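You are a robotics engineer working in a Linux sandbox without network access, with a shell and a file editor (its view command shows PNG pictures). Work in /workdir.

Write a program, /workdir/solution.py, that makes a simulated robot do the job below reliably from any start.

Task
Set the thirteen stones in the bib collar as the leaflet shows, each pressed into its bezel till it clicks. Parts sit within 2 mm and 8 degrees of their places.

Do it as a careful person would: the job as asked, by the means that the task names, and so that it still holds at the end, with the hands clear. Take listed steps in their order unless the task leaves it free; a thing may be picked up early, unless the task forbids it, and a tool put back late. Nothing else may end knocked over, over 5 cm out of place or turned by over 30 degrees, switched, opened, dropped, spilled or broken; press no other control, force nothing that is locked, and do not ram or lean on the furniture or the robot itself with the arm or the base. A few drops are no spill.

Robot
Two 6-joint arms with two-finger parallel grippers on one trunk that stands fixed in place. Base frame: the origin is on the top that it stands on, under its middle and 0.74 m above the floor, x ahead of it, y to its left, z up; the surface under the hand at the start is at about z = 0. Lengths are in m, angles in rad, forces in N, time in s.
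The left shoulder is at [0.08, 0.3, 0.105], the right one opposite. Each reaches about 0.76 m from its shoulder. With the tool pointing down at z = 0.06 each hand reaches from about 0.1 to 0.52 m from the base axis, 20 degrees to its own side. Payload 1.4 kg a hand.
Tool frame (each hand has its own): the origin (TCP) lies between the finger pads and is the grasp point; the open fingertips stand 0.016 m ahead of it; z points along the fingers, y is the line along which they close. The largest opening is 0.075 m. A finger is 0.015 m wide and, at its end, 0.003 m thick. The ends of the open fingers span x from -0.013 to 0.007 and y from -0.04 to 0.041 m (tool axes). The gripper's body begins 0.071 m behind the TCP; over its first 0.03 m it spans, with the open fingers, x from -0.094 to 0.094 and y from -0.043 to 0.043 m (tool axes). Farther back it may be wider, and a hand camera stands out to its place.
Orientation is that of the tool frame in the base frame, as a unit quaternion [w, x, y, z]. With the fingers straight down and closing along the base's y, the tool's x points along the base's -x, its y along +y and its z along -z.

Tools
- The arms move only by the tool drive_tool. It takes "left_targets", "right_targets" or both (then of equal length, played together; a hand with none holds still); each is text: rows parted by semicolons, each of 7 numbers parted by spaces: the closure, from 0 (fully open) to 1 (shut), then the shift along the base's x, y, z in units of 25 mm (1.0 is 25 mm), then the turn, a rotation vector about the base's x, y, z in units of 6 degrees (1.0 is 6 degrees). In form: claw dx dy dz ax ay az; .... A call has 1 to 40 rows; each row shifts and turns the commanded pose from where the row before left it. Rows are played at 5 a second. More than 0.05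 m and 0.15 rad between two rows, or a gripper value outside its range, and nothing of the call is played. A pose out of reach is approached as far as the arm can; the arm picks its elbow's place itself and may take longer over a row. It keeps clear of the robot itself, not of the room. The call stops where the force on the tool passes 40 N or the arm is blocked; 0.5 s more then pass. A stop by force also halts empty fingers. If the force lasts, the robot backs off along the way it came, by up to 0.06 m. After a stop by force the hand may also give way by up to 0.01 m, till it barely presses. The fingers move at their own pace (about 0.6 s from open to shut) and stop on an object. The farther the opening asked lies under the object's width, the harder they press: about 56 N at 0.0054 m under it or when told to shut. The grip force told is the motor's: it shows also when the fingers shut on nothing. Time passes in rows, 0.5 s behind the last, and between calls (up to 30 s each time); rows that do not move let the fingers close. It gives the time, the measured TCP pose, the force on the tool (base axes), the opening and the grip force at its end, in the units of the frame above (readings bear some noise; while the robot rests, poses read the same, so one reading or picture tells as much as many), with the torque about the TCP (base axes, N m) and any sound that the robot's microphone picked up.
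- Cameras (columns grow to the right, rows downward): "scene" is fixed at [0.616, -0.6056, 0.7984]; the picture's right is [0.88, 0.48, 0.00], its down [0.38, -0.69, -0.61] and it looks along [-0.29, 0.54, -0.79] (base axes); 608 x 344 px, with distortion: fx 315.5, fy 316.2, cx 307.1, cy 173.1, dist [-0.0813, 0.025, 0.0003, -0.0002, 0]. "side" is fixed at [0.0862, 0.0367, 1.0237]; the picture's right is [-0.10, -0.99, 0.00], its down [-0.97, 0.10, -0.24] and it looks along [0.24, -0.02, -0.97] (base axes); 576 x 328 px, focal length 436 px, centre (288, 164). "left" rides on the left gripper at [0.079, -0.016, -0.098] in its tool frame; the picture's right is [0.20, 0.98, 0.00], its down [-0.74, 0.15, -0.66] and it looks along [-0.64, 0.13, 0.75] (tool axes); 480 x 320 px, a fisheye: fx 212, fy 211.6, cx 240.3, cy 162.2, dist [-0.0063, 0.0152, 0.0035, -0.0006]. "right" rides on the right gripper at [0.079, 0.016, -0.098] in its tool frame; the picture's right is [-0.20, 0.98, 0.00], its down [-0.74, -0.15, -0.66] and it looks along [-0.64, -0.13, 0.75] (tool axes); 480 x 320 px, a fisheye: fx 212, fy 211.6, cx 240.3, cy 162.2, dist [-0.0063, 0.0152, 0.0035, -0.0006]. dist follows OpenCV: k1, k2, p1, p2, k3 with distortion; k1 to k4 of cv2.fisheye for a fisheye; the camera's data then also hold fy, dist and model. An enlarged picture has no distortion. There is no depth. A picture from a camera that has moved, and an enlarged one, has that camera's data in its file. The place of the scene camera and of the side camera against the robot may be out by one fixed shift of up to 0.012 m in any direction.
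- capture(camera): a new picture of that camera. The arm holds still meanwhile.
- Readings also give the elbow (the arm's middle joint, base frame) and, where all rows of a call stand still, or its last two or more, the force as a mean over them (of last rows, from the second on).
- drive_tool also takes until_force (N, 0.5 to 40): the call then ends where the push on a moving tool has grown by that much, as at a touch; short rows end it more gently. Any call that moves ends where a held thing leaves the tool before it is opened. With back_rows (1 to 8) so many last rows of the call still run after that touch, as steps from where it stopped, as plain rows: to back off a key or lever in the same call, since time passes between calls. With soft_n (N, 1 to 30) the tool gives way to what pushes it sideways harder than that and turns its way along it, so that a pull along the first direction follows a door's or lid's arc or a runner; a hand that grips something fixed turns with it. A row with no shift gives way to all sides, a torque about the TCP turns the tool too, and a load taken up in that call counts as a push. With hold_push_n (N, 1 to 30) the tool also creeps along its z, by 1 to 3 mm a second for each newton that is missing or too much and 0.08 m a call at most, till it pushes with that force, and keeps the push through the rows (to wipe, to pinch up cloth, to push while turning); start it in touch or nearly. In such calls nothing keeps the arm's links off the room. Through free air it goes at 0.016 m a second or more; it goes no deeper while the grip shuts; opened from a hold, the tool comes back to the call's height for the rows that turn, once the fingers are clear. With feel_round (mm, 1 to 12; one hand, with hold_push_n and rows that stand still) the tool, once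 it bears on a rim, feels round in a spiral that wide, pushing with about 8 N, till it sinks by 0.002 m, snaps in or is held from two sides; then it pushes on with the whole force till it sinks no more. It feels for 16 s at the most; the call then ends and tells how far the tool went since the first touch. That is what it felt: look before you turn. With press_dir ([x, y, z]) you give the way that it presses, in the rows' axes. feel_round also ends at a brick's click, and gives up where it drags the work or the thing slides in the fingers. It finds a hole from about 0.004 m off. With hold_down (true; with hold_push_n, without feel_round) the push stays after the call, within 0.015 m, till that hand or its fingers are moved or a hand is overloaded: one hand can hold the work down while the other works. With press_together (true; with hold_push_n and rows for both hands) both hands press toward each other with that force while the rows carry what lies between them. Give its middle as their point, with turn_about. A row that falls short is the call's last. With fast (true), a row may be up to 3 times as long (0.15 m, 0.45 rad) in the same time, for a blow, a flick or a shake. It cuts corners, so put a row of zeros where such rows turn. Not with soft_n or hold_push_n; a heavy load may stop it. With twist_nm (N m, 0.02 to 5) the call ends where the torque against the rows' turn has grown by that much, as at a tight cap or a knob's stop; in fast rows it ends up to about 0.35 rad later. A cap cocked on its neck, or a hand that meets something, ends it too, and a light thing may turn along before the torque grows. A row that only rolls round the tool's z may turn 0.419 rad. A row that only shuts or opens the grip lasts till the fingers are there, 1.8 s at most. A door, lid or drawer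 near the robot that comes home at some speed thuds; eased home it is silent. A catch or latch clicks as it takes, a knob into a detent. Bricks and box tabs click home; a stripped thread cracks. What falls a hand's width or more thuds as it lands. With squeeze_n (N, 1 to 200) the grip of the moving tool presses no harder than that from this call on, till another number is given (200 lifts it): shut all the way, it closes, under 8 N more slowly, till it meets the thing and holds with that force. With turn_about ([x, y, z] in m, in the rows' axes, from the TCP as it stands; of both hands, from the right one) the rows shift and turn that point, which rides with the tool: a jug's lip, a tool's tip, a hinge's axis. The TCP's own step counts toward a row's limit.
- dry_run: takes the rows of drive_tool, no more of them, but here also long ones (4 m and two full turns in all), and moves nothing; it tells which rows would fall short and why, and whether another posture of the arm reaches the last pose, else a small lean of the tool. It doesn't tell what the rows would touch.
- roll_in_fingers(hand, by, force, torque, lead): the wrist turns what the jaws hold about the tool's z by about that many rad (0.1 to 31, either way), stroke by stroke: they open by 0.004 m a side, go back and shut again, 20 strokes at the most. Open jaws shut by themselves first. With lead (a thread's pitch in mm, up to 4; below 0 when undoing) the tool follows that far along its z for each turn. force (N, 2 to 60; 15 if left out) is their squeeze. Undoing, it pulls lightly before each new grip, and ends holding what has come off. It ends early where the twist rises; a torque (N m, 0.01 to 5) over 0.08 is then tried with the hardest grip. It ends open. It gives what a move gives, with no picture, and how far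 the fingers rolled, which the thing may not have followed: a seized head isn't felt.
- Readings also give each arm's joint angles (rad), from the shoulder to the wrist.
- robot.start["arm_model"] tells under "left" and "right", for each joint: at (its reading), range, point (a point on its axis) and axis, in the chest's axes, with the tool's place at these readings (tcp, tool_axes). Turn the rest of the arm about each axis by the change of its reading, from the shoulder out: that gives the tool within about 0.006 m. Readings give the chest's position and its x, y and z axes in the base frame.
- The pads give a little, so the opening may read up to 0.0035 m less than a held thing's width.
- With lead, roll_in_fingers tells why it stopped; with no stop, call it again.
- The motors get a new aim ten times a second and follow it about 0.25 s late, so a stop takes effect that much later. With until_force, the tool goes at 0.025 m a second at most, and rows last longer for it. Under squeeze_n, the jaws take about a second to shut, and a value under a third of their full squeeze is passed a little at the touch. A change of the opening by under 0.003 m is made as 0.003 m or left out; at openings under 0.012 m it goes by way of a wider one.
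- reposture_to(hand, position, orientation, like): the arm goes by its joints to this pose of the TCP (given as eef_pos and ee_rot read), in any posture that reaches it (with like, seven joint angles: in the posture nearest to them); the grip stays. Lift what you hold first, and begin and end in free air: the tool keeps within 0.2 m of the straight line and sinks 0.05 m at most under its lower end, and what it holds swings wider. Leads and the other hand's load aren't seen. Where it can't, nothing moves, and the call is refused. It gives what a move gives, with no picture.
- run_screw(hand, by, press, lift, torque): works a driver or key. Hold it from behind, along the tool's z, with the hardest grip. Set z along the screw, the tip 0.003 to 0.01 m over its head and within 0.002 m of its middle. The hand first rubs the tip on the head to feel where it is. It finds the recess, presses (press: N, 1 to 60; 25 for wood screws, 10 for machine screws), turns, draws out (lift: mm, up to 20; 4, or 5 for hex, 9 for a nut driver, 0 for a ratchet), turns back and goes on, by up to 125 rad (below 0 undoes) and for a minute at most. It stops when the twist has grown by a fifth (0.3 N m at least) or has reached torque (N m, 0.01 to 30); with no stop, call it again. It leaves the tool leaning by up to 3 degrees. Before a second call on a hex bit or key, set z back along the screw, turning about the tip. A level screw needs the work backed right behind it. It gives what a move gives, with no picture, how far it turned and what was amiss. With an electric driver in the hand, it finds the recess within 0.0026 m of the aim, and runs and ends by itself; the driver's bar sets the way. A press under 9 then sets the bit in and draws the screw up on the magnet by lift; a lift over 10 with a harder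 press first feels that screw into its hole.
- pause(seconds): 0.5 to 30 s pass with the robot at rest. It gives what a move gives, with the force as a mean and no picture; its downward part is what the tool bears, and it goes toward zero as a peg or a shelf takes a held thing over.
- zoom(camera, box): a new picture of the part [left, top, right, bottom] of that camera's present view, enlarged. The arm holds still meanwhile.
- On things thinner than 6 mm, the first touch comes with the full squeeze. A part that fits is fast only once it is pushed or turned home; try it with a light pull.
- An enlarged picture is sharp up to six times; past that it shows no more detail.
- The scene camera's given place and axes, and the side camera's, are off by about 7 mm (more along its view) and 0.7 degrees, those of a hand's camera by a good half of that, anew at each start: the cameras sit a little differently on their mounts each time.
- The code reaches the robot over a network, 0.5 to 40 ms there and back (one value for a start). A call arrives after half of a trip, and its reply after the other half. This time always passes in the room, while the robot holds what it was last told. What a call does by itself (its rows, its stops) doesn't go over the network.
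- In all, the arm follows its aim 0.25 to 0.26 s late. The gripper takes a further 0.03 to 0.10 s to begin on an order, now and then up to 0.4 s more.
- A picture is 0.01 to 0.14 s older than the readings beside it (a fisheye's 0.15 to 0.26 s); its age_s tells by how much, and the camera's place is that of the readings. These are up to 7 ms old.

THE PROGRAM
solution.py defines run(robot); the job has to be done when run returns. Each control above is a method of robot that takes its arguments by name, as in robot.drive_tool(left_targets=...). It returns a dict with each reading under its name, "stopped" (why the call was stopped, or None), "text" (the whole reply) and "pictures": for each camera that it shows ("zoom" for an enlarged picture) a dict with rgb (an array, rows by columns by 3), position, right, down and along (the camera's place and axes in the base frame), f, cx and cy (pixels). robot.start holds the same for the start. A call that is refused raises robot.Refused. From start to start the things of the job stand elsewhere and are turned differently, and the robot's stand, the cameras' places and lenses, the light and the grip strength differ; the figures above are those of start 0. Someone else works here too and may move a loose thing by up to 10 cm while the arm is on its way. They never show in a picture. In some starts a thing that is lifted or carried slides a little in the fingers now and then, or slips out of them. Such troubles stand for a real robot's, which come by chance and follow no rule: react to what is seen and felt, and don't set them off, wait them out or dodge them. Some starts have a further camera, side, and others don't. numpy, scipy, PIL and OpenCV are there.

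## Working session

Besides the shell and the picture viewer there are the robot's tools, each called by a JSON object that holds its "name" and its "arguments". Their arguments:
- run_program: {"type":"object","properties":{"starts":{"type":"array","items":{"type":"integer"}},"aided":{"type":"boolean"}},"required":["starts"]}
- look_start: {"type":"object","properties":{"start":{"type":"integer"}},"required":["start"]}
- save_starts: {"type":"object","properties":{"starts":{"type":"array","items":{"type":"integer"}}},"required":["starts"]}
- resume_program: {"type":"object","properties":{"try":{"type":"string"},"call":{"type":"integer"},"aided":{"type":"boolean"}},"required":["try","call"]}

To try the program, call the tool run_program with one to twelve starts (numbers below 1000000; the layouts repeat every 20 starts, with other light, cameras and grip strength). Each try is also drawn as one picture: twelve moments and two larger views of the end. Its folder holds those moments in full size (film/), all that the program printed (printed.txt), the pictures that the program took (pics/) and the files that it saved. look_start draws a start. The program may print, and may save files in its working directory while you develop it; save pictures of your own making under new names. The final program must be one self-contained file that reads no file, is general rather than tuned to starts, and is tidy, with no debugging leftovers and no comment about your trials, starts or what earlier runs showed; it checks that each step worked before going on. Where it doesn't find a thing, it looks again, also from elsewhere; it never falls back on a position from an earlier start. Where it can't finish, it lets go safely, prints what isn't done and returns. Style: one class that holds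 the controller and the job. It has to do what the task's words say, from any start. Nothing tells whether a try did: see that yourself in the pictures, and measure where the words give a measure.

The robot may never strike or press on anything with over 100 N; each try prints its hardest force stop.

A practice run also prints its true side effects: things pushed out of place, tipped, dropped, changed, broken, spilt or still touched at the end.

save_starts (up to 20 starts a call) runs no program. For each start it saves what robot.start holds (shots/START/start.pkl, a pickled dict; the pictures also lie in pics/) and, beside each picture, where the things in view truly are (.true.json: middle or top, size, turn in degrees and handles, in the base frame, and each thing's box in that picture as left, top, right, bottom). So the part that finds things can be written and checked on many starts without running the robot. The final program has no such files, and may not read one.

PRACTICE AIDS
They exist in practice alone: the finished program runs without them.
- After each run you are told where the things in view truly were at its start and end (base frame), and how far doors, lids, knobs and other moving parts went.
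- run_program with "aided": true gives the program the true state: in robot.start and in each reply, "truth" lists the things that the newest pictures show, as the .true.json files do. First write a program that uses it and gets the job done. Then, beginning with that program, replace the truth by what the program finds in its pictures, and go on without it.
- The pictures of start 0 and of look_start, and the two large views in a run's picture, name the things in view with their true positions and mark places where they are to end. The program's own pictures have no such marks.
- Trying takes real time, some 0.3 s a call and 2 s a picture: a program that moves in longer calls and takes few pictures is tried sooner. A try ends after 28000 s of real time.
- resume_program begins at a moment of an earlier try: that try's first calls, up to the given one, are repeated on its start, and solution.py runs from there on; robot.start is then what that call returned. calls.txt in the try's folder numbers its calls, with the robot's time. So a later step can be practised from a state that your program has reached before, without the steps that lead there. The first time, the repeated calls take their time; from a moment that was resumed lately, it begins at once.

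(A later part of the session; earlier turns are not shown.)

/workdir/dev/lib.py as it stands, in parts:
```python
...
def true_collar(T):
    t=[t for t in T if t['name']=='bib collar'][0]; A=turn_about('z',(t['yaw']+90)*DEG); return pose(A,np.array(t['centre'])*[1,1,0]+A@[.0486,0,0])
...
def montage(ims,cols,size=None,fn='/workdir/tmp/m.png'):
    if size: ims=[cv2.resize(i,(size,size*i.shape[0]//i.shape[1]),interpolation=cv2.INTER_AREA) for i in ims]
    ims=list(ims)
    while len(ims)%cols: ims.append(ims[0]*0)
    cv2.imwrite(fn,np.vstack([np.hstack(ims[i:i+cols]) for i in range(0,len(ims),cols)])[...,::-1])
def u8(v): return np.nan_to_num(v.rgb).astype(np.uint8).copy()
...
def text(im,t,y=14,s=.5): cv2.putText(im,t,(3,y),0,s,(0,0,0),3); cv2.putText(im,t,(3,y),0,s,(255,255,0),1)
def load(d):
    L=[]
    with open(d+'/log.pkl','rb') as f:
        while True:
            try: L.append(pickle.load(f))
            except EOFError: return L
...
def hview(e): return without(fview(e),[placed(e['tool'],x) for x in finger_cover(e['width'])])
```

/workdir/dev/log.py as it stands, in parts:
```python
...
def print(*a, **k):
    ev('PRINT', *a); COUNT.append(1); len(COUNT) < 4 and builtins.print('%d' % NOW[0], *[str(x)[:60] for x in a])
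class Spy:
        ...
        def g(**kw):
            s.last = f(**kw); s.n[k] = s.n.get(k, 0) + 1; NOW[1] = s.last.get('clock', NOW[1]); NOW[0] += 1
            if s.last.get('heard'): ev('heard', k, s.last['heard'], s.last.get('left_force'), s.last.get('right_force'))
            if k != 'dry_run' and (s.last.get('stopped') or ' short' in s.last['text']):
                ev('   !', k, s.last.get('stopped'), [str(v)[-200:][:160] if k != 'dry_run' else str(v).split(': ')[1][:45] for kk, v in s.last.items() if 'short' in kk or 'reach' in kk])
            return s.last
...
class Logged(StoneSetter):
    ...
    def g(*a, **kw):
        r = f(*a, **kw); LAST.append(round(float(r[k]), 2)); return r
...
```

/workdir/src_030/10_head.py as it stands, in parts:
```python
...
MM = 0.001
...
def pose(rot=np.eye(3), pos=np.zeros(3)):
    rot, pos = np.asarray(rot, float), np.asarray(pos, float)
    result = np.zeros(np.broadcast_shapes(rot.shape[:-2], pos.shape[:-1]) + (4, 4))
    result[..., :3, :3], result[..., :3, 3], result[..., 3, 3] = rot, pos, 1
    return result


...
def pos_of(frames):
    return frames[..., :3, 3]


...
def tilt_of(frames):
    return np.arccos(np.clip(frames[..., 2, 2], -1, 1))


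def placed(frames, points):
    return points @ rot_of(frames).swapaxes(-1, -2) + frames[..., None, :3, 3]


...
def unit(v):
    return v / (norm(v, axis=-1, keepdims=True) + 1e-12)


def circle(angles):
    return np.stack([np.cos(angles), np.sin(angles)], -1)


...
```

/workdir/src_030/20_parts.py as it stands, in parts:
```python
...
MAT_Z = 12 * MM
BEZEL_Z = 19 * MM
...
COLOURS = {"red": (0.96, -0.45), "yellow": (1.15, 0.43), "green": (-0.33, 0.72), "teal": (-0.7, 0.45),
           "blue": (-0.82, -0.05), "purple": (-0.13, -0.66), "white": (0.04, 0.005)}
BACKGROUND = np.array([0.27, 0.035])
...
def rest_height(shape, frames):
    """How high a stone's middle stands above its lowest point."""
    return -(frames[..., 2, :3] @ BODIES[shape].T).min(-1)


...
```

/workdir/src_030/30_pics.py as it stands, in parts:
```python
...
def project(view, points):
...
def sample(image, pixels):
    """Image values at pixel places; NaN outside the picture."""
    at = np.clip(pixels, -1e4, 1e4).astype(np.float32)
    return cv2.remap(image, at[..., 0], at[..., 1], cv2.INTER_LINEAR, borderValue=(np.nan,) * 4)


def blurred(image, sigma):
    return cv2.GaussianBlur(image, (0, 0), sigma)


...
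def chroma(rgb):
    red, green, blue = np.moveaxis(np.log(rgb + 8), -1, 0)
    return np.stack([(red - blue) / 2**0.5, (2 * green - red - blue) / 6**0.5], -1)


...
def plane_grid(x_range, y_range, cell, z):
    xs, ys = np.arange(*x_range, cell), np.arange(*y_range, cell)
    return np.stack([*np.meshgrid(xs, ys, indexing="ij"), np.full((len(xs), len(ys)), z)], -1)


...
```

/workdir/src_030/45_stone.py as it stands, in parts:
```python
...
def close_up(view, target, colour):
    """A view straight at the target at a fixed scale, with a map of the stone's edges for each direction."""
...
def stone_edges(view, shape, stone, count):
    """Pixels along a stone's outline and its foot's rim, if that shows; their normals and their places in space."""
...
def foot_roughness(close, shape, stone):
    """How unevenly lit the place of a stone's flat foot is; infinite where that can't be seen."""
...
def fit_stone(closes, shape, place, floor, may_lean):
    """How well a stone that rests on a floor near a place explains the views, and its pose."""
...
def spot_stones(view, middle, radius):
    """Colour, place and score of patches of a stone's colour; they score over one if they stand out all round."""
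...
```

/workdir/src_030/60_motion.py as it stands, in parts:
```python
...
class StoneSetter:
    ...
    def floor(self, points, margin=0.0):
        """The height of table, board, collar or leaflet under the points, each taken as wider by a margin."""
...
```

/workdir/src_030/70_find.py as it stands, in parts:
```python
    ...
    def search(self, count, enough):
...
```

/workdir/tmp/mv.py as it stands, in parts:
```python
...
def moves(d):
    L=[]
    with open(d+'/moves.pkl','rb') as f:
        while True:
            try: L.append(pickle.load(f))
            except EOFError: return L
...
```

```bash
cd /workdir; awk '$1>=372 && $1<=500' runs/030_start22/events.txt | cut -c1-200; cat dev/lib.py
```

```text
379 586  inspect [ 285.8 -115.3   20.1] tilt 92 worth [0.9, 0.91] err [-6.2 -7.3  0.1] yaw -3 truetilt 90
380 586  pick right deep tilt -18 w 16.0 level True cost 1.05 [38. 37. 82. 78. 88.  3.]
383 596    touch 1 1.1 [-0.3 -0.9  0.5 -0.1  0.1 -0.1] [0.9, 0.8, 4.7]
385 599    settle 1 [ 0.7  0.6  0.3 -0.1 -0.  -0.2]
387 602   picked w 14.8 sup [0.87, 0.86] off [-0.7  0.  -0.5]
389 607  put right [195.5 -55.7  29.4] tool 50 stone 24
391 610    touch 1 -0.2 [-0.2  1.  -0.8  0.6 -0.1  0.3] [-1.5, -2.4, 7.1]
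392 610    ! drive_tool stopped in row 1 (right hand): the force on the tool passed its limit at 40 N (the readings are from after the stop); the commanded pose is now the measured one []
392 610 PRINT trying again: stopped in row 1 (right hand): the force on the tool passed its limit at 40 N (the readings are from after the stop); the commanded pose is now the measured one
403 623  inspect [195.6 -48.5  18. ] tilt 0 worth [0.91] err [-6.4 -6.5  0. ] yaw -0 truetilt 0
404 623  pick right seating tilt 0 w 16.0 level True cost 0.02 [ 65.  17. 106.  57.  90. -29.]
407 630    touch 1 0.2 [-1.   1.4 -0.4  0.1 -0.  -0.1] [0.3, 0.6, 4.4]
411 637    settle 3 [ 0.8 -0.7 -1.   0.1 -0.1 -0.1]
413 640   picked w 14.8 sup [0.83, 0.77] off [0.7 0.  1. ]
416 643   hold [-0.6 -0.2  0.3  0.   0.2 -0. ] [0.86] w 14.8
417 643   collar [0.94] [ 0.1 -0.8 -0.2 -0.1  0.3  0.1] miss [-1.4  4.3 24.5] err [ 0.6 -0.5 -0.5] yaw -0 truetilt 0
419 646   collar [0.86] [ 0.  -0.3 -0.4 -0.2  0.3 -0. ] miss [-0.2  2.3  2.5] err [ 0.9 -0.5 -0.5] yaw 0 truetilt 0
420 646   hold [ 0.1  0.  -0.2  0.   0.  -0. ] [0.84] w 14.8
422 648   collar [0.93] [-0.1  1.2 -0.3 -0.2  0.3 -0.3] miss [ 0.3  0.1 -0.1] err [ 0.3  0.1 -0.1] yaw -1 truetilt 0
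426 655 heard drive_tool snap [-0.1, 0.5, -0.1] [0.3, -0.5, 16.1]
426 655    pressed at [-1.5  2.6 -2.1] [0.3, -0.5, 16.1]
427 656   press True 3
427 656 ===== 10 white
431 664  inspect [301.3 399.2   6. ] tilt 0 worth [] err [0.3 9.2 0. ] yaw -13 truetilt 180
431 664 PRINT trying again: the white stone is not where it was
438 674  inspect [174.4 185.4  18. ] tilt 0 worth [0.82] err [-5.6 -4.6  0. ] yaw -0 truetilt 0
439 674  pick left seating tilt 0 w 16.0 level True cost 0.10 [ 57. -22. 143.  58.  88. -74.]
443 687    touch 1 -1.1 [ 0.6 -0.3 -1.6  0.1  0.  -0.3] [-3.7, 2.1, 10.0]
446 692    settle 2 [-1.2  0.6  0.4  0.  -0.1  0.1]
448 696   picked w 14.5 sup [0.88, 0.87] off [-0.4  0.  -0.4]
451 703   hold [-1.2  0.1 -0.2 -0.   0.2  2.1] [0.86] w 14.5
452 703   collar [0.87] [ 0.3  2.7 -0.6 -0.2  0.   0.1] miss [ 3.2 -2.7 22.8] err [ 1.3  0.1 -0.2] yaw -3 truetilt 1
454 706   collar [0.79] [ 0.5  0.  -0.6 -0.2  0.  -0.5] miss [ 0.7 -0.2 -0.5] err [-0.2 -0.4 -0.5] yaw -3 truetilt 0
458 712 heard drive_tool snap [-1.5, -0.6, 17.8] [1.2, 1.0, -0.3]
458 712    pressed at [ 1.7 -0.1 -2.3] [-1.5, -0.6, 17.8]
459 713   press True 3
459 713 ===== 9 white
466 715  inspect [-4.5 23.   6. ] tilt 0 worth [] err [-266.5  -42.   -16. ] yaw -4 truetilt 0
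466 715 PRINT trying again: no hand can get a view of the white stone
473 718  inspect [ -1.4 -42.8   6. ] tilt 0 worth [] err [-263.4 -107.8  -16. ] yaw -4 truetilt 0
473 718 PRINT trying again: no hand can get a view of the white stone
479 722  inspect [302.9 387.4   6. ] tilt 0 worth [] err [ 1.9 -2.6  0. ] yaw -13 truetilt 180
479 722 PRINT trying again: the white stone is not where it was
492 735  inspect [297.6 384.2   6. ] tilt 180 worth [0.91, 0.91] err [-3.4 -5.8 -0. ] yaw -1 truetilt 180
493 735  pick left deep tilt -28 w 23.0 level True cost 0.80 [-45.  21. 116.  59.  66.  56.]
496 748    touch 1 1.8 [ 0.1 -0.7  1.1 -0.4 -0.3  0.1] [0.4, 2.1, 6.8]
498 750    settle 1 [-1.3  0.9 -0.1  0.1  0.3  0.4]
500 754   picked w 21.5 sup [0.86, 0.72] off [-1.1  0.  -0.5]
import glob as _g, pickle, sys, time, json
_s=''.join(open(_f).read() for _f in sorted(_g.glob('/workdir/src/[1-8]*.py'))); open('/workdir/tmp/all.py','w').write(_s); exec(compile(_s,'/workdir/tmp/all.py','exec'))
np.set_printoptions(precision=3,suppress=True,linewidth=200)
def true_collar(T):
    t=[t for t in T if t['name']=='bib collar'][0]; A=turn_about('z',(t['yaw']+90)*DEG); return pose(A,np.array(t['centre'])*[1,1,0]+A@[.0486,0,0])
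def start(s): return pickle.load(open(f'/workdir/shots/{s}/start.pkl','rb'))
def montage(ims,cols,size=None,fn='/workdir/tmp/m.png'):
    if size: ims=[cv2.resize(i,(size,size*i.shape[0]//i.shape[1]),interpolation=cv2.INTER_AREA) for i in ims]
    ims=list(ims)
    while len(ims)%cols: ims.append(ims[0]*0)
    cv2.imwrite(fn,np.vstack([np.hstack(ims[i:i+cols]) for i in range(0,len(ims),cols)])[...,::-1])
def u8(v): return np.nan_to_num(v.rgb).astype(np.uint8).copy()
def poly(im,px,c,closed=True): cv2.polylines(im,[np.round(np.clip(px,-1e4,1e4)*16).astype(np.int32)],closed,c,1,cv2.LINE_AA,4)
def text(im,t,y=14,s=.5): cv2.putText(im,t,(3,y),0,s,(0,0,0),3); cv2.putText(im,t,(3,y),0,s,(255,255,0),1)
def load(d):
    L=[]
    with open(d+'/log.pkl','rb') as f:
        while True:
            try: L.append(pickle.load(f))
            except EOFError: return L
def fview(e):
    r=e['view'].rgb
    if r.ndim<3: r=cv2.imdecode(r,1)[...,::-1]
    return Record(**{**vars(e['view']),'rgb':r.astype(np.float32)})
def hview(e): return without(fview(e),[placed(e['tool'],x) for x in finger_cover(e['width'])])
```

```bash
cd /workdir; cat tmp/mv.py; sed -n 385,398p runs/030_start22/calls.txt | cut -c1-420; python3 - <<'E'
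exec(open('dev/lib.py').read()); exec(open('tmp/mv.py').read())
for m in moves('runs/030_start22'):
    if 386<=m['call']<=398: print(m['call'],m['by'],m['by2'],np.degrees(m['q']).round(1),np.degrees(m['aim']).round(1))
E
```

```text
exec(open('/workdir/dev/lib.py').read())
def moves(d):
    L=[]
    with open(d+'/moves.pkl','rb') as f:
        while True:
            try: L.append(pickle.load(f))
            except EOFError: return L
def state(d,call):
    j=StoneSetter.__new__(StoneSetter)
    with open(d+'/state.pkl','rb') as f:
        while True:
            n,st=pickle.load(f)
            if n==call: break
    vars(j).update(st); return j
385 598.9 s drive_tool
386 600.5 s drive_tool
387 602.0 s drive_tool
388 602.1 s dry_run
389 607.3 s drive_tool
390 607.3 s zoom
391 609.6 s drive_tool
392 610.4 s drive_tool
393 611.1 s drive_tool
394 612.3 s drive_tool
395 613.9 s drive_tool
396 614.6 s reposture_to
397 614.7 s dry_run
398 619.0 s drive_tool
387 rise rise [37.9 33.8 81.7 80.6 88.6  3.4] [38.1 33.4 80.3 81.5 88.6  3.3]
389 travel deliver [ 47.9 -19.8 147.2  10.6  59.5 -32.9] [ 47.9 -19.4 147.7   9.9  59.  -33. ]
391 lower touch_down [ 47.8 -16.2 151.9   1.3  58.6 -33. ] [ 48.  -14.8 152.6   0.3  59.1 -32.8]
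395 rise rise [ 47.7 -19.9 147.6   9.   58.4 -33.1] [ 47.5 -20.2 147.4   9.1  58.  -33.5]
398 travel go_to_best [62.3 24.7 87.1 74.1 90.1 -3.4] [62.3 24.7 88.8 73.  90.3 -3.4]
```

```bash
cd /workdir; awk '$1>=360 && $1<=600' runs/030_start29/events.txt | grep -v "touch\|settle\|hold\|collar\|press" | cut -c1-200; echo; awk '$1>=370 && $1<=420' runs/030_start37/events.txt | cut -c1-200; echo;  awk '$1>=545 && $1<=580' runs/030_start26/events.txt | cut -c1-200; grep -h survey runs/030_*/events.txt | cut -c1-330
```

```text
373 559  inspect [  84.7 -191.4    6. ] tilt 0 worth [] err [-135.3 -407.4  -12. ] yaw -31 truetilt 0
373 559 PRINT trying again: no hand can get a view of the white stone
380 566  inspect [218.4 229.9  18. ] tilt 0 worth [0.55, 0.81] err [-1.6 13.9  0. ] yaw 0 truetilt 0
381 566  pick left seating tilt 0 w 16.0 level True cost 0.04 [ 17. -11. 136.  54.  89.  47.]
388 584   picked w 14.7 sup [0.82, 0.81] off [ 0.9  0.  -0.7]
398 597 heard drive_tool snap [0.0, -0.9, 16.4] [1.4, 0.1, 0.9]
399 598 ===== 9 white
407 606  inspect [416.6 259.2  18. ] tilt 0 worth [0.8] err [-1.4 15.2  0. ] yaw -1 truetilt 0
408 606  pick left seating tilt 0 w 16.0 level True cost 0.04 [ 14.  29.  90.  60.  89. -44.]
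410 612   picked w 26.2 sup [0.21] off [0. 0. 0.]
410 612 PRINT trying again: the white stone is not where it was
413 615  inspect [416.6 259.2  18. ] tilt 0 worth [] err [60.6 91.2  0. ] yaw 1 truetilt 0
413 615 PRINT trying again: the white stone is not where it was
443 628  inspect [  86.6 -190.6    6. ] tilt 180 worth [0.56, 0.56] err [-229.4 -205.6  -15. ] yaw -17 truetilt 0
540 640 PRINT trying again: no hand can take the white stone
567 662  inspect [  76.4 -189.9    6. ] tilt 0 worth [0.52, 0.52] err [-239.6 -204.9  -15. ] yaw -3 truetilt 0
567 662 PRINT trying again: what looked like a white stone has not its shape
577 676  inspect [354.8 181.8  18. ] tilt 0 worth [0.8] err [-1.2 13.8  0. ] yaw -1 truetilt 0
578 676  pick left seating tilt 0 w 16.0 level True cost 0.02 [ 28.  22.  99.  57.  89. -32.]
585 690   picked w 14.7 sup [0.88, 0.85] off [-1.3  0.   0.8]
595 703 heard drive_tool snap [-1.2, 2.4, 16.1] [0.3, 0.3, -0.8]
596 705 ===== 11 green

377 562  inspect [  93.6 -386.2    6. ] tilt 0 worth [] err [-164.4 -511.2  -12. ] yaw 87 truetilt 0
377 562 PRINT trying again: no hand can get a view of the white stone
384 569  inspect [482.7 162.1  18. ] tilt 0 worth [0.83] err [8.7 4.1 0. ] yaw -0 truetilt 0
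385 569  pick left seating tilt 0 w 16.0 level True cost 0.14 [14. 40. 71. 65. 88. 62.]
388 578    touch 1 0.3 [-0.1 -1.  -0.3  0.1 -0.2 -0.1] [4.6, -1.0, 6.6]
395 592    settle 6 [-0.6 -0.2 -2.5  0.   0.1  0.1]
395 592   picked w 25.7 sup [0.89, 0.82] off [0. 0. 0.]
395 592 PRINT trying again: the left hand does not come to rest where it should
405 603  inspect [481.7 162.2  18. ] tilt 0 worth [0.85] err [8.7 3.2 0. ] yaw 1 truetilt 0
406 603  pick left seating tilt 0 w 16.0 level True cost 0.37 [  25.   31.   85.   59.   88. -108.]
409 613    touch 1 0.6 [ 1.4 -0.5  0.   0.1 -0.5 -0.1] [0.5, 0.7, 3.2]
416 626    settle 6 [ 1.2  0.6  1.1  0.   0.  -0. ]
418 630   picked w 14.6 sup [0.88, 0.85] off [ 1.2  0.  -1.1]

552 845  inspect [307.2  -1.2  25. ] tilt 180 worth [0.81, 0.78] err [-6.8 19.8  4. ] yaw 1 truetilt 180
553 845  pick right deep tilt -28 w 19.4 level False cost 0.77 [33. 39. 80. 72. 66. 59.]
558 858    settle 1 [ 0.2  0.1  0.2  0.1 -0.3  0.1]
559 860   picked w 22.2 sup [0.92, 0.9] off [0. 0. 0.]
559 860 PRINT trying again: the right fingers did not get the purple stone
571 877  inspect [311.6  -4.9  25. ] tilt 180 worth [0.8, 0.79] err [-4.4 17.1  4. ] yaw 1 truetilt 180
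572 877  pick right deep tilt -28 w 19.4 level False cost 0.74 [ 68.  27.  99.  55. 119. -82.]
577 890    settle 1 [-0.8 -0.7  0.3 -0.2  0.1 -0. ]
579 892   picked w 17.9 sup [0.9, 0.8] off [-0.1  0.  -0.4]
120 198 survey [('wh', 1.7), ('te', 1.9), ('wh', 1.9), ('ye', 1.9), ('gr', 1.9), ('wh', 1.2), ('te', 1.8), ('te', 1.7), ('wh', 1.2), ('pu', 1.9), ('bl', 1.9), ('te', 1.9), ('re', 1.9), ('bl', 2.0), ('re', 1.9)] 36
118 216 survey [('gr', 1.7), ('wh', 1.6), ('wh', 1.5), ('te', 1.9), ('wh', 1.2), ('te', 1.9), ('ye', 1.9), ('te', 1.9), ('wh', 1.2), ('wh', 1.2), ('wh', 1.2), ('wh', 1.4), ('wh', 1.4), ('te', 1.9), ('re', 1.9), ('pu', 1.7), ('bl', 1.6), ('bl', 1.9), ('re', 1.9)] 40
122 228 survey [('te', 1.9), ('wh', 1.6), ('wh', 1.6), ('gr', 1.9), ('te', 1.9), ('ye', 1.6), ('te', 1.9), ('bl', 1.9), ('wh', 1.2), ('pu', 1.7), ('re', 1.6), ('re', 1.7), ('bl', 1.8)] 46
118 207 survey [('gr', 1.9), ('te', 1.9), ('wh', 1.6), ('te', 1.7), ('ye', 1.8), ('te', 1.8), ('wh', 1.2), ('wh', 1.9), ('pu', 1.9), ('wh', 1.2), ('bl', 1.9), ('te', 1.9), ('re', 1.7), ('re', 1.9), ('bl', 1.9)] 41
113 213 survey [('gr', 1.8), ('wh', 1.4), ('wh', 1.4), ('te', 1.9), ('ye', 1.9), ('te', 1.8), ('te', 1.9), ('wh', 1.1), ('wh', 1.1), ('re', 1.8), ('te', 1.9), ('pu', 1.8), ('bl', 1.9), ('bl', 1.9), ('re', 1.8)] 43
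113 190 survey [('gr', 1.9), ('te', 1.8), ('wh', 2.0), ('wh', 1.7), ('te', 1.9), ('ye', 1.5), ('wh', 1.2), ('wh', 1.2), ('bl', 1.9), ('re', 1.9), ('te', 1.9), ('te', 1.9), ('re', 1.8), ('pu', 1.9), ('bl', 1.9)] 39
115 200 survey [('gr', 1.8), ('wh', 1.5), ('wh', 1.4), ('te', 1.9), ('ye', 1.7), ('wh', 1.2), ('te', 1.8), ('wh', 1.1), ('wh', 1.1), ('pu', 1.9), ('te', 1.8), ('re', 1.8), ('re', 1.9), ('te', 1.8), ('wh', 1.9), ('bl', 1.9), ('bl', 1.9)] 43
110 182 survey [('te', 1.9), ('te', 1.9), ('wh', 1.8), ('wh', 1.8), ('gr', 1.8), ('ye', 1.9), ('wh', 1.2), ('wh', 1.2), ('wh', 1.2), ('wh', 1.2), ('bl', 2.0), ('re', 1.9), ('te', 1.9), ('te', 1.9), ('pu', 2.0), ('bl', 1.9), ('re', 1.8)] 34
115 190 survey [('wh', 1.5), ('gr', 1.8), ('wh', 1.5), ('te', 1.9), ('ye', 1.9), ('wh', 1.2), ('te', 1.9), ('wh', 1.2), ('pu', 1.8), ('re', 1.8), ('te', 1.9), ('te', 1.9), ('re', 1.6), ('bl', 1.9), ('bl', 1.9)] 38
114 190 survey [('gr', 1.8), ('wh', 1.4), ('wh', 1.5), ('te', 1.9), ('wh', 1.2), ('te', 1.9), ('te', 1.9), ('wh', 1.2), ('bl', 1.9), ('ye', 1.9), ('re', 1.9), ('te', 1.9), ('wh', 1.7), ('pu', 1.9), ('bl', 1.9), ('re', 1.9)] 44
110 185 survey [('te', 1.9), ('gr', 1.7), ('wh', 1.7), ('wh', 1.5), ('te', 1.9), ('ye', 1.9), ('wh', 1.2), ('pu', 1.9), ('bl', 1.8), ('te', 1.9), ('te', 1.9), ('re', 1.8), ('wh', 1.6), ('re', 1.9), ('bl', 1.9)] 43
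115 213 survey [('te', 1.9), ('wh', 1.5), ('wh', 1.4), ('te', 1.9), ('wh', 1.1), ('te', 1.9), ('ye', 1.7), ('wh', 1.3), ('wh', 2.0), ('gr', 1.9), ('wh', 1.1), ('wh', 1.2), ('pu', 1.9), ('bl', 1.7), ('re', 1.9), ('te', 1.9), ('bl', 1.9), ('re', 1.8)] 52
```

```bash
cd /workdir; python3 - <<'E'
exec(open('dev/lib.py').read())
ims=[]
for d,calls in (('030_start22',(431,479)),('030_start29',(410,413,565)),('030_start25',(368,)),('030_start35',(381,)),('030_start24',(133,136))):
    L=load('runs/'+d)
    for c in calls:
        e=[e for e in L if e['call']<=c and 'scan' in e['by']][-1]
        v=hview(e); im=u8(v)
        sp=spot_stones(v,e['target'],.06)
        print(d,e['call'],e['target'],[(a,(b*1e3).round(),round(float(s),2)) for a,b,s in sp])
        u,w=project(v,e['target']); cv2.circle(im,(int(u),int(w)),4,(255,0,255),2)
        im=cv2.resize(im,(330,330)); text(im,'%s %d'%(d[4:],e['call'])); ims.append(im)
montage(ims,3)
E
```

```text
030_start22 431 [0.301 0.399 0.006] [('green', array([256., 368.,  12.]), 1.69), ('white', array([291., 386.,  12.]), 0.55)]
030_start22 479 [0.303 0.387 0.006] [('green', array([255., 363.,  12.]), 1.82), ('white', array([294., 384.,  12.]), 0.73)]
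030_start29 403 [0.419 0.257 0.018] [('white', array([359., 281.,  12.]), 0.75), ('white', array([366., 309.,  12.]), 0.69), ('white', array([377., 219.,  12.]), 0.82), ('white', array([383., 255.,  12.]), 0.84), ('white', array([419., 261.,  12.]), 1.4), ('white', array([422., 297.,  12.]), 0.78), ('white', array([435., 291.,  12.]), 0.77), ('white', array([447., 237.,  12.]), 0.8), ('white', array([453., 267.,  12.]), 0.85)]
030_start29 413 [0.417 0.259 0.018] [('white', array([360., 280.,  12.]), 0.77), ('white', array([364., 312.,  12.]), 0.69), ('white', array([378., 219.,  12.]), 0.81), ('white', array([382., 258.,  12.]), 0.83), ('white', array([391., 309.,  12.]), 0.73), ('white', array([414., 214.,  12.]), 0.75), ('white', array([424., 298.,  12.]), 0.78), ('white', array([429., 246.,  12.]), 0.84), ('white', array([454., 265.,  12.]), 0.83)]
030_start29 554 [ 0.087 -0.191  0.006] [('white', array([  54., -236.,   12.]), 0.99), ('white', array([  54., -213.,   12.]), 0.99), ('white', array([  55., -189.,   12.]), 0.98), ('white', array([  90., -219.,   12.]), 0.97), ('white', array([ 100., -182.,   12.]), 0.97)]
030_start25 368 [0.348 0.278 0.018] [('white', array([295., 223.,  12.]), 0.66), ('white', array([325., 229.,  12.]), 0.68), ('white', array([333., 256.,  12.]), 0.7), ('white', array([361., 259.,  12.]), 0.71), ('white', array([364., 289.,  12.]), 0.68), ('white', array([391., 265.,  12.]), 0.69), ('white', array([393., 284.,  12.]), 0.71)]
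030_start35 376 [ 0.52  -0.306  0.02 ] [('white', array([ 474., -321.,   12.]), 0.72), ('white', array([ 486., -291.,   12.]), 0.81), ('white', array([ 489., -252.,   12.]), 0.79), ('white', array([ 490., -366.,   12.]), 0.74), ('white', array([ 522., -304.,   12.]), 0.97), ('white', array([ 528., -268.,   12.]), 0.99), ('white', array([ 580., -313.,   12.]), 0.95)]
030_start24 126 [0.13  0.019 0.018] [('white', array([95., 13., 12.]), 0.75), ('teal', array([131.,  19.,  12.]), 1.89), ('white', array([136., -32.,  12.]), 0.71), ('white', array([167.,  52.,  12.]), 0.77), ('white', array([184., -26.,  12.]), 0.8)]
030_start24 136 [0.129 0.016 0.018] [('white', array([96., 11., 12.]), 0.73), ('white', array([107.,  32.,  12.]), 0.69), ('white', array([153.,  26.,  12.]), 0.78), ('white', array([155.,  -1.,  12.]), 0.72), ('teal', array([158., -31.,  12.]), 1.87)]
```

View /workdir/tmp/m.png

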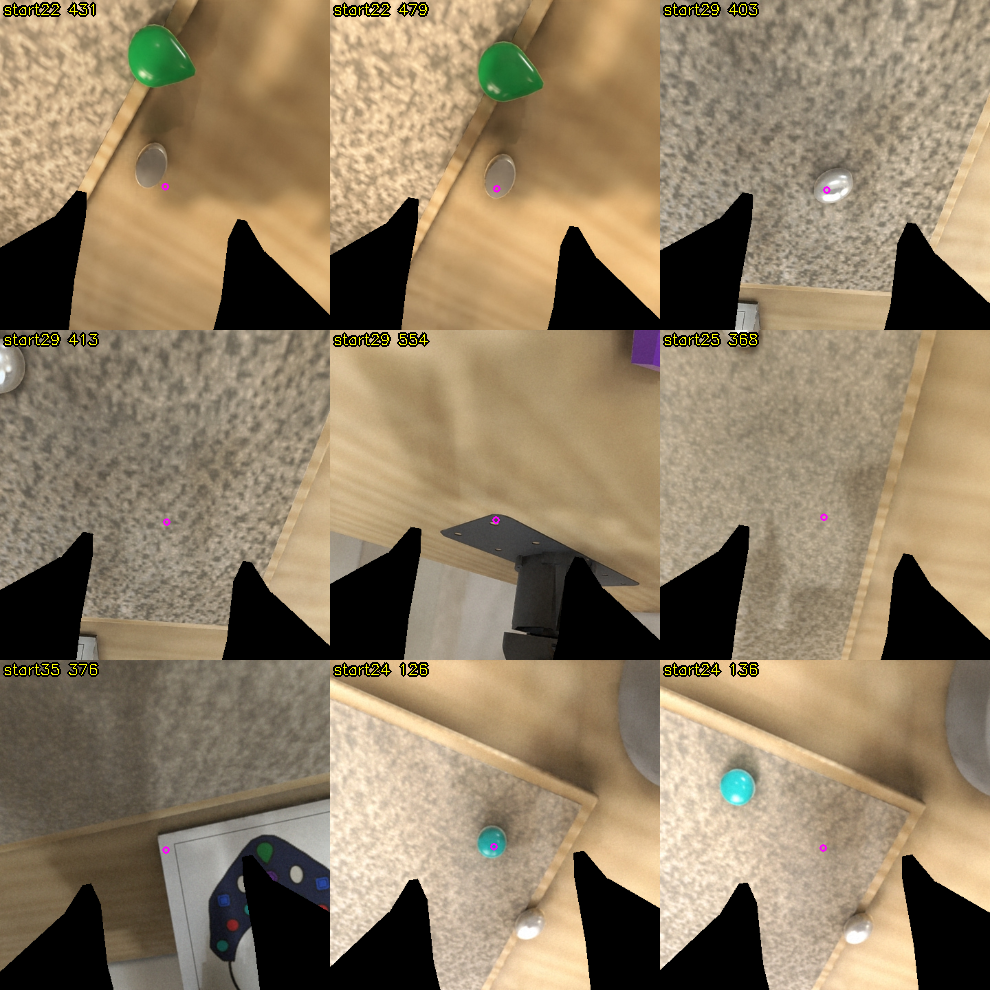

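```bash
cd /workdir; cat > tmp/w1.py <<'E'
exec(open('/workdir/dev/lib.py').read())
import glob
def feats(view,middle,radius):
    cell, ring = 1.5 * MM, 13
    span = np.array([-1, 1]) * (radius + ring * cell)
    grid = plane_grid(middle[0] + span, middle[1] + span, cell, MAT_Z)
    tint = blurred(chroma(sample(blurred(view.rgb, 1.5), project(view, grid))), 1.7)
    return grid,tint
out=[]
for d in sorted(glob.glob('runs/029_*')+glob.glob('runs/030_*')):
    L=load(d); T=None
    for e in L:
        if e['truth'] and 'sight_collar' in e['by'] and any(t['name']=='bib collar' for t in e['truth']):
            T=e['collar']@inv(true_collar(e['truth'])); break
    for e in L:
        if 'scan' not in e['by'] or not e['truth']: continue
        r=.1 if 'search' in e['by'] else .06 if 'inspect' in e['by'] else .04
        v=hview(e); g,t=feats(v,e['target'],r)
        S=[(s['name'].split()[0],placed(T,np.array([s['centre']]))[0],s['tilt']) for s in e['truth'] if 'stone' in s['name']]
        out.append(dict(d=d,call=e['call'],r=r,grid0=g[0,0],tint=t.astype(np.float16),stones=S,lens=pos_of(v.pose),collar=e['collar'],board=e['board']))
pickle.dump(out,open('tmp/scans.pkl','wb')); print(len(out))
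E
python3 tmp/w1.py
grep -h "inspect" runs/029_*/events.txt runs/030_*/events.txt | python3 -c "
import sys,re,numpy as np
T=[];F=[]
for l in sys.stdin:
    m=re.search(r'worth \[(.*?)\] err \[(.*?)\]',l)
    if not m or not m[1]: continue
    w=[float(x) for x in m[1].split(',')]; e=np.array(m[2].split(),float)
    (T if np.hypot(*e[:2])<35 else F).append(max(w[-2:]) if len(w)>1 else w[0])
print(len(T),np.sort(T)[:20],F)"
```

```text
677
308 [0.69 0.71 0.72 0.72 0.73 0.73 0.73 0.74 0.74 0.74 0.74 0.75 0.76 0.76
 0.76 0.76 0.77 0.77 0.77 0.78] [0.85, 0.9, 0.56, 0.52, 0.4]
```

```bash
cd /workdir; cat > tmp/w2.py <<'E'
exec(open('/workdir/dev/lib.py').read())
S=pickle.load(open('tmp/scans.pkl','rb'))
cell,ring=1.5*MM,13
known = np.array(list(COLOURS.values())); lengths = norm(known - BACKGROUND, axis=1)
steps = np.round(ring * circle(np.arange(12) * np.pi / 6)).astype(int)
j=StoneSetter.__new__(StoneSetter)
rows=[]
for s in S:
    tint=s['tint'].astype(np.float32); j.collar,j.board=s['collar'],s['board']
    n,m=tint.shape[:2]; grid=s['grid0']+np.stack([*np.meshgrid(np.arange(n)*cell,np.arange(m)*cell,indexing='ij'),np.zeros((n,m))],-1)
    likeness = np.nan_to_num(1 - norm(tint[..., None, :] - known, axis=-1) / np.maximum(lengths, 0.4), nan=-1)
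    kinds = likeness.argmax(-1)
    lifts = np.array([((tint - np.roll(tint, step, (0, 1))) * unit(known - BACKGROUND)[kinds]).sum(-1) for step in steps])
    contrast = np.where(np.isfinite(lifts).sum(0) > 7, np.sort(lifts, axis=0)[1] / lengths[kinds], 0)
    lk=likeness.max(-1)
    def peaks(scores,thr):
        scores = blurred(np.float32(scores), 1.0)
        p=(scores > thr) & (scores == cv2.dilate(scores, np.ones((17, 17), np.uint8)))
        return [(i,k,scores[i,k]) for i,k in np.argwhere(p[ring:-ring, ring:-ring]) + ring]
    for i,k,sc in peaks((lk>.2)*(lk+contrast.clip(0,1)),.5):
        if kinds[i,k]!=6: continue
        p=grid[i,k]; fl=j.floor(p); ray=p-s['lens']; p=p+ray*(fl+.006-p[2])/ray[2]
        if j.floor(p,.012)>=BEZEL_Z: continue
        near=min([(norm((q-p)[:2]),c,t) for c,q,t in s['stones']] or [(9,'',0)])
        rows.append((near[0]<.016 and near[1]=='white',lk[i,k],contrast[i,k],sc,fl,near[2],p[0],p[1],s['d'],s['call'],near[0]))
pickle.dump(rows,open('tmp/wrows.pkl','wb'))
im=np.full((600,900,3),255,np.uint8)
for r in sorted(rows,key=lambda r:r[0]):
    base=(r[6]<.125 and abs(abs(r[7])-.3)<.135) or np.hypot(r[6],r[7])<.09
    c=((0,160,0) if r[4]>0 else (0,0,255)) if r[0] else ((255,200,0) if base else (255,0,0))
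    cv2.circle(im,(int(50+r[2]*450),int(590-r[1]*570)),3 if r[0] else 1,c,-1)
for x in np.arange(0,1.9,.2): text(im[:, int(47+x*450):],'%.1f'%x,595,.4) if 0 else cv2.putText(im,'%.1f'%x,(int(40+x*450),595),0,.4,(0,0,0))
for y in np.arange(.2,1.01,.2): cv2.putText(im,'%.1f'%y,(0,int(594-y*570)),0,.4,(0,0,0))
montage([im],1)
E
python3 tmp/w2.py
```

```text
(no output)
```

View /workdir/tmp/m.png

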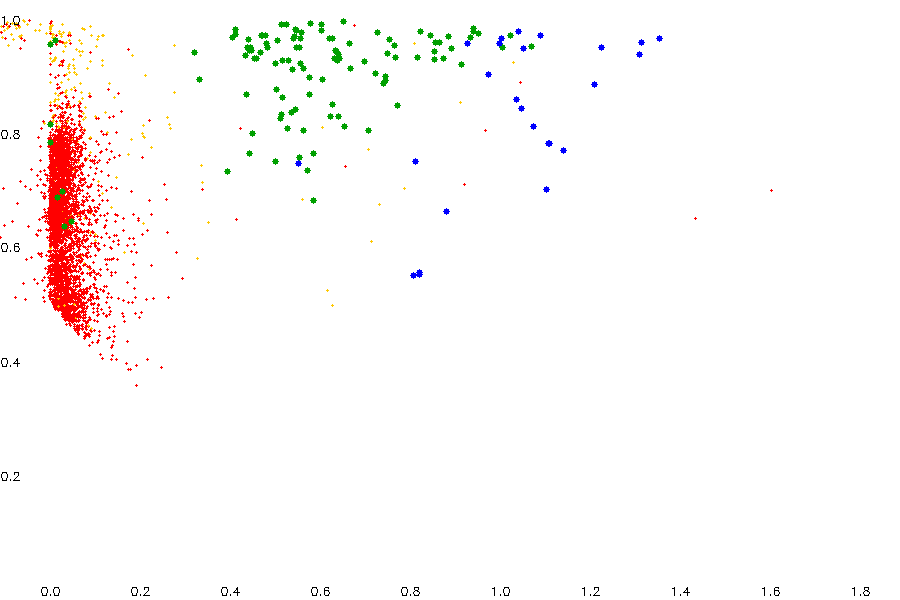

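```bash
cd /workdir; awk '$1>=505 && $1<=665' runs/030_start26/events.txt | grep -v "touch\|settle" | cut -c1-170; echo; grep -h "inspect" runs/029_*/events.txt runs/030_*/events.txt | python3 -c "
import sys,re
for l in sys.stdin:
    m=re.search(r'tilt (\d+) worth \[(.+?)\].*truetilt (\d+)',l)
    if m and abs(int(m[1])-int(m[3]))>6: print(l.strip())"; grep -c "press False" runs/029_*/events.txt runs/030_*/events.txt | grep -v :0
```

```text
513 789  inspect [ 186.2 -172.7    6. ] tilt 0 worth [0.97, 0.89] err [-4.8 19.3  0. ] yaw -0 truetilt 180
514 789  pick right seating tilt 0 w 19.4 level True cost 0.04 [ 55. -13. 140.  50.  91. -45.]
522 808   picked w 18.3 sup [0.91, 0.92] off [-0.7  0.  -0.4]
525 813   hold [-0.4 -0.3 -0.5  0.1 -0.2 -0. ] [0.92] w 18.3
526 813   collar [0.84] [ 1.3 -0.2 -0.3 -0.   0.2 -0.4] miss [ 0.4  1.7 25.4] err [ 2.  -0.2  0.4] yaw 0 truetilt 179
528 816   collar [0.8] [-0.  -0.5 -0.  -0.   0.3 -0. ] miss [0.3 0.8 0.2] err [ 2.  -0.1  1.2] yaw 1 truetilt 179
534 825    pressed at [-1.2 -1.3 -5.1] [-0.9, -1.3, 27.1]
535 826   press False 5
536 826   collar [0.86] [-0.6 -0.2  0.3 -0.2  0.3  0.1] 
540 832    pressed at [-0.9 -1.9 -5.3] [-0.1, -0.1, 27.6]
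541 834   press False 5
552 845  inspect [307.2  -1.2  25. ] tilt 180 worth [0.81, 0.78] err [-6.8 19.8  4. ] yaw 1 truetilt 180
553 845  pick right deep tilt -28 w 19.4 level False cost 0.77 [33. 39. 80. 72. 66. 59.]
559 860   picked w 22.2 sup [0.92, 0.9] off [0. 0. 0.]
559 860 PRINT trying again: the right fingers did not get the purple stone
571 877  inspect [311.6  -4.9  25. ] tilt 180 worth [0.8, 0.79] err [-4.4 17.1  4. ] yaw 1 truetilt 180
572 877  pick right deep tilt -28 w 19.4 level False cost 0.74 [ 68.  27.  99.  55. 119. -82.]
579 892   picked w 17.9 sup [0.9, 0.8] off [-0.1  0.  -0.4]
581 900  put right [ 322.4 -148.1   31.6] tool 50 stone 102
595 919  inspect [ 355.8 -130.9   18. ] tilt 180 worth [0.91, 0.93] err [-4.2 17.1  0. ] yaw -0 truetilt 180
596 919  pick right deep tilt -28 w 22.4 level True cost 0.94 [  8.  28. 101.  60.  66.  64.]
603 940   picked w 21.1 sup [0.87, 0.87] off [ 1.3  0.  -0.1]
605 947  put right [ 326.4 -145.9   32.8] tool 50 stone 102
619 964  inspect [ 338.9 -138.3   21.8] tilt 92 worth [0.92, 0.92] err [-5.1 19.7 -0.2] yaw -3 truetilt 90
620 964  pick right deep tilt -18 w 22.4 level True cost 1.02 [29. 39. 79. 78. 92. -2.]
629 983   picked w 21.1 sup [0.89, 0.86] off [-1.4  0.   0.7]
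631 988  put right [ 323.8 -140.    28.9] tool 50 stone 24
642 1002  inspect [ 338.8 -137.9   18. ] tilt 0 worth [0.88] err [-5.2 19.1  0. ] yaw 0 truetilt 0
643 1002  pick right seating tilt 0 w 19.4 level True cost 0.00 [ 28.  21. 100.  56.  91.  -1.]
650 1015   picked w 19.1 sup [0.9, 0.75] off [0.6 0.  0.3]
653 1018   hold [-1.   0.  -0.2  0.1 -0.1  0. ] [0.65] w 18.7
654 1018   collar [0.85] [ 0.5  0.1 -0.3 -0.1  0.3  0.5] miss [ 0.4 -0.3 23.1] err [-0.   0.8  0.1] yaw 6 truetilt 0
656 1020   collar [0.77] [-0.3  0.3 -0.3 -0.1  0.2  0.2] miss [0.3 0.3 0.7] err [ 0.9  1.4 -0.3] yaw 6 truetilt 0
660 1027 heard drive_tool snap [0.3, 0.4, 0.3] [-0.7, -1.5, 16.4]
660 1027    pressed at [-0.1  0.2 -2.3] [-0.7, -1.5, 16.4]
661 1028   press True 3
663 1033 PRINT all thirteen stones clicked home

431 664  inspect [301.3 399.2   6. ] tilt 0 worth [] err [0.3 9.2 0. ] yaw -13 truetilt 180
479 722  inspect [302.9 387.4   6. ] tilt 0 worth [] err [ 1.9 -2.6  0. ] yaw -13 truetilt 180
513 789  inspect [ 186.2 -172.7    6. ] tilt 0 worth [0.97, 0.89] err [-4.8 19.3  0. ] yaw -0 truetilt 180
443 628  inspect [  86.6 -190.6    6. ] tilt 180 worth [0.56, 0.56] err [-229.4 -205.6  -15. ] yaw -17 truetilt 0
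runs/029_start12/events.txt:1
runs/029_start16/events.txt:1
runs/030_start26/events.txt:2
runs/030_start35/events.txt:1
```

```bash
cd /workdir; cat > tmp/f1.py <<'E'
exec(open('/workdir/dev/lib.py').read())
d,c=sys.argv[1],int(sys.argv[2])
L=load('runs/'+d)
E=[e for e in L if c-7<e['call']<=c and e['by'][:3]==['look','close_look','close_look'] and 'inspect' in e['by']]
st=E[0]['stone']; closes=[close_up(hview(e),pos_of(e['stone'].pose),st.colour) for e in E]
print([(e['call'],round(np.degrees(np.arccos(-k.pose[2,2])))) for e,k in zip(E,closes)])
old=refine_stone; R=[]
def refine_stone(*a,**k):
    r=old(*a,**k); R.append(r); print('tilt %.0f'%np.degrees(tilt_of(r[0][-1])),'sup %.2f'%r[1],'z %.1f'%(1e3*(r[0][-1,2,3]-rest_height(st.shape,r[0][-1]))),'rough',[round(float(foot_roughness(k,st.shape,s)),3) for k,s in zip(closes,r[0])]); return r
w,f=fit_stone(closes,st.shape,pos_of(st.pose),float(sys.argv[3])*MM,True); print(w,np.degrees(tilt_of(f)))
ims=[]
for n,k in enumerate(closes):
    ims.append(u8(k))
    for r in R[:2]:
        im=u8(k); px=stone_edges(k,st.shape,r[0][n],72)[0]
        for p in px: cv2.circle(im,(int(p[0]),int(p[1])),1,(255,255,0),-1)
        ims.append(im)
montage(ims,3,330)
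E
python3 tmp/f1.py 030_start26 513 0
```

```text
[(507, 21), (510, 56), (513, 42)]
tilt 0 sup 0.90 z 2.8 rough [inf, inf, inf]
tilt 180 sup 0.72 z 0.3 rough [0.004, 0.011, 0.016]
tilt 25 sup 0.63 z -3.9 rough [inf, inf, inf]
tilt 24 sup 0.64 z -1.7 rough [inf, inf, inf]
tilt 44 sup 0.54 z -3.8 rough [inf, inf, inf]
tilt 162 sup 0.56 z -2.6 rough [0.004, 0.038, 0.071]
tilt 156 sup 0.63 z -2.9 rough [0.006, 0.104, 0.07]
0.8900492468166424 0.009380476802260916
```

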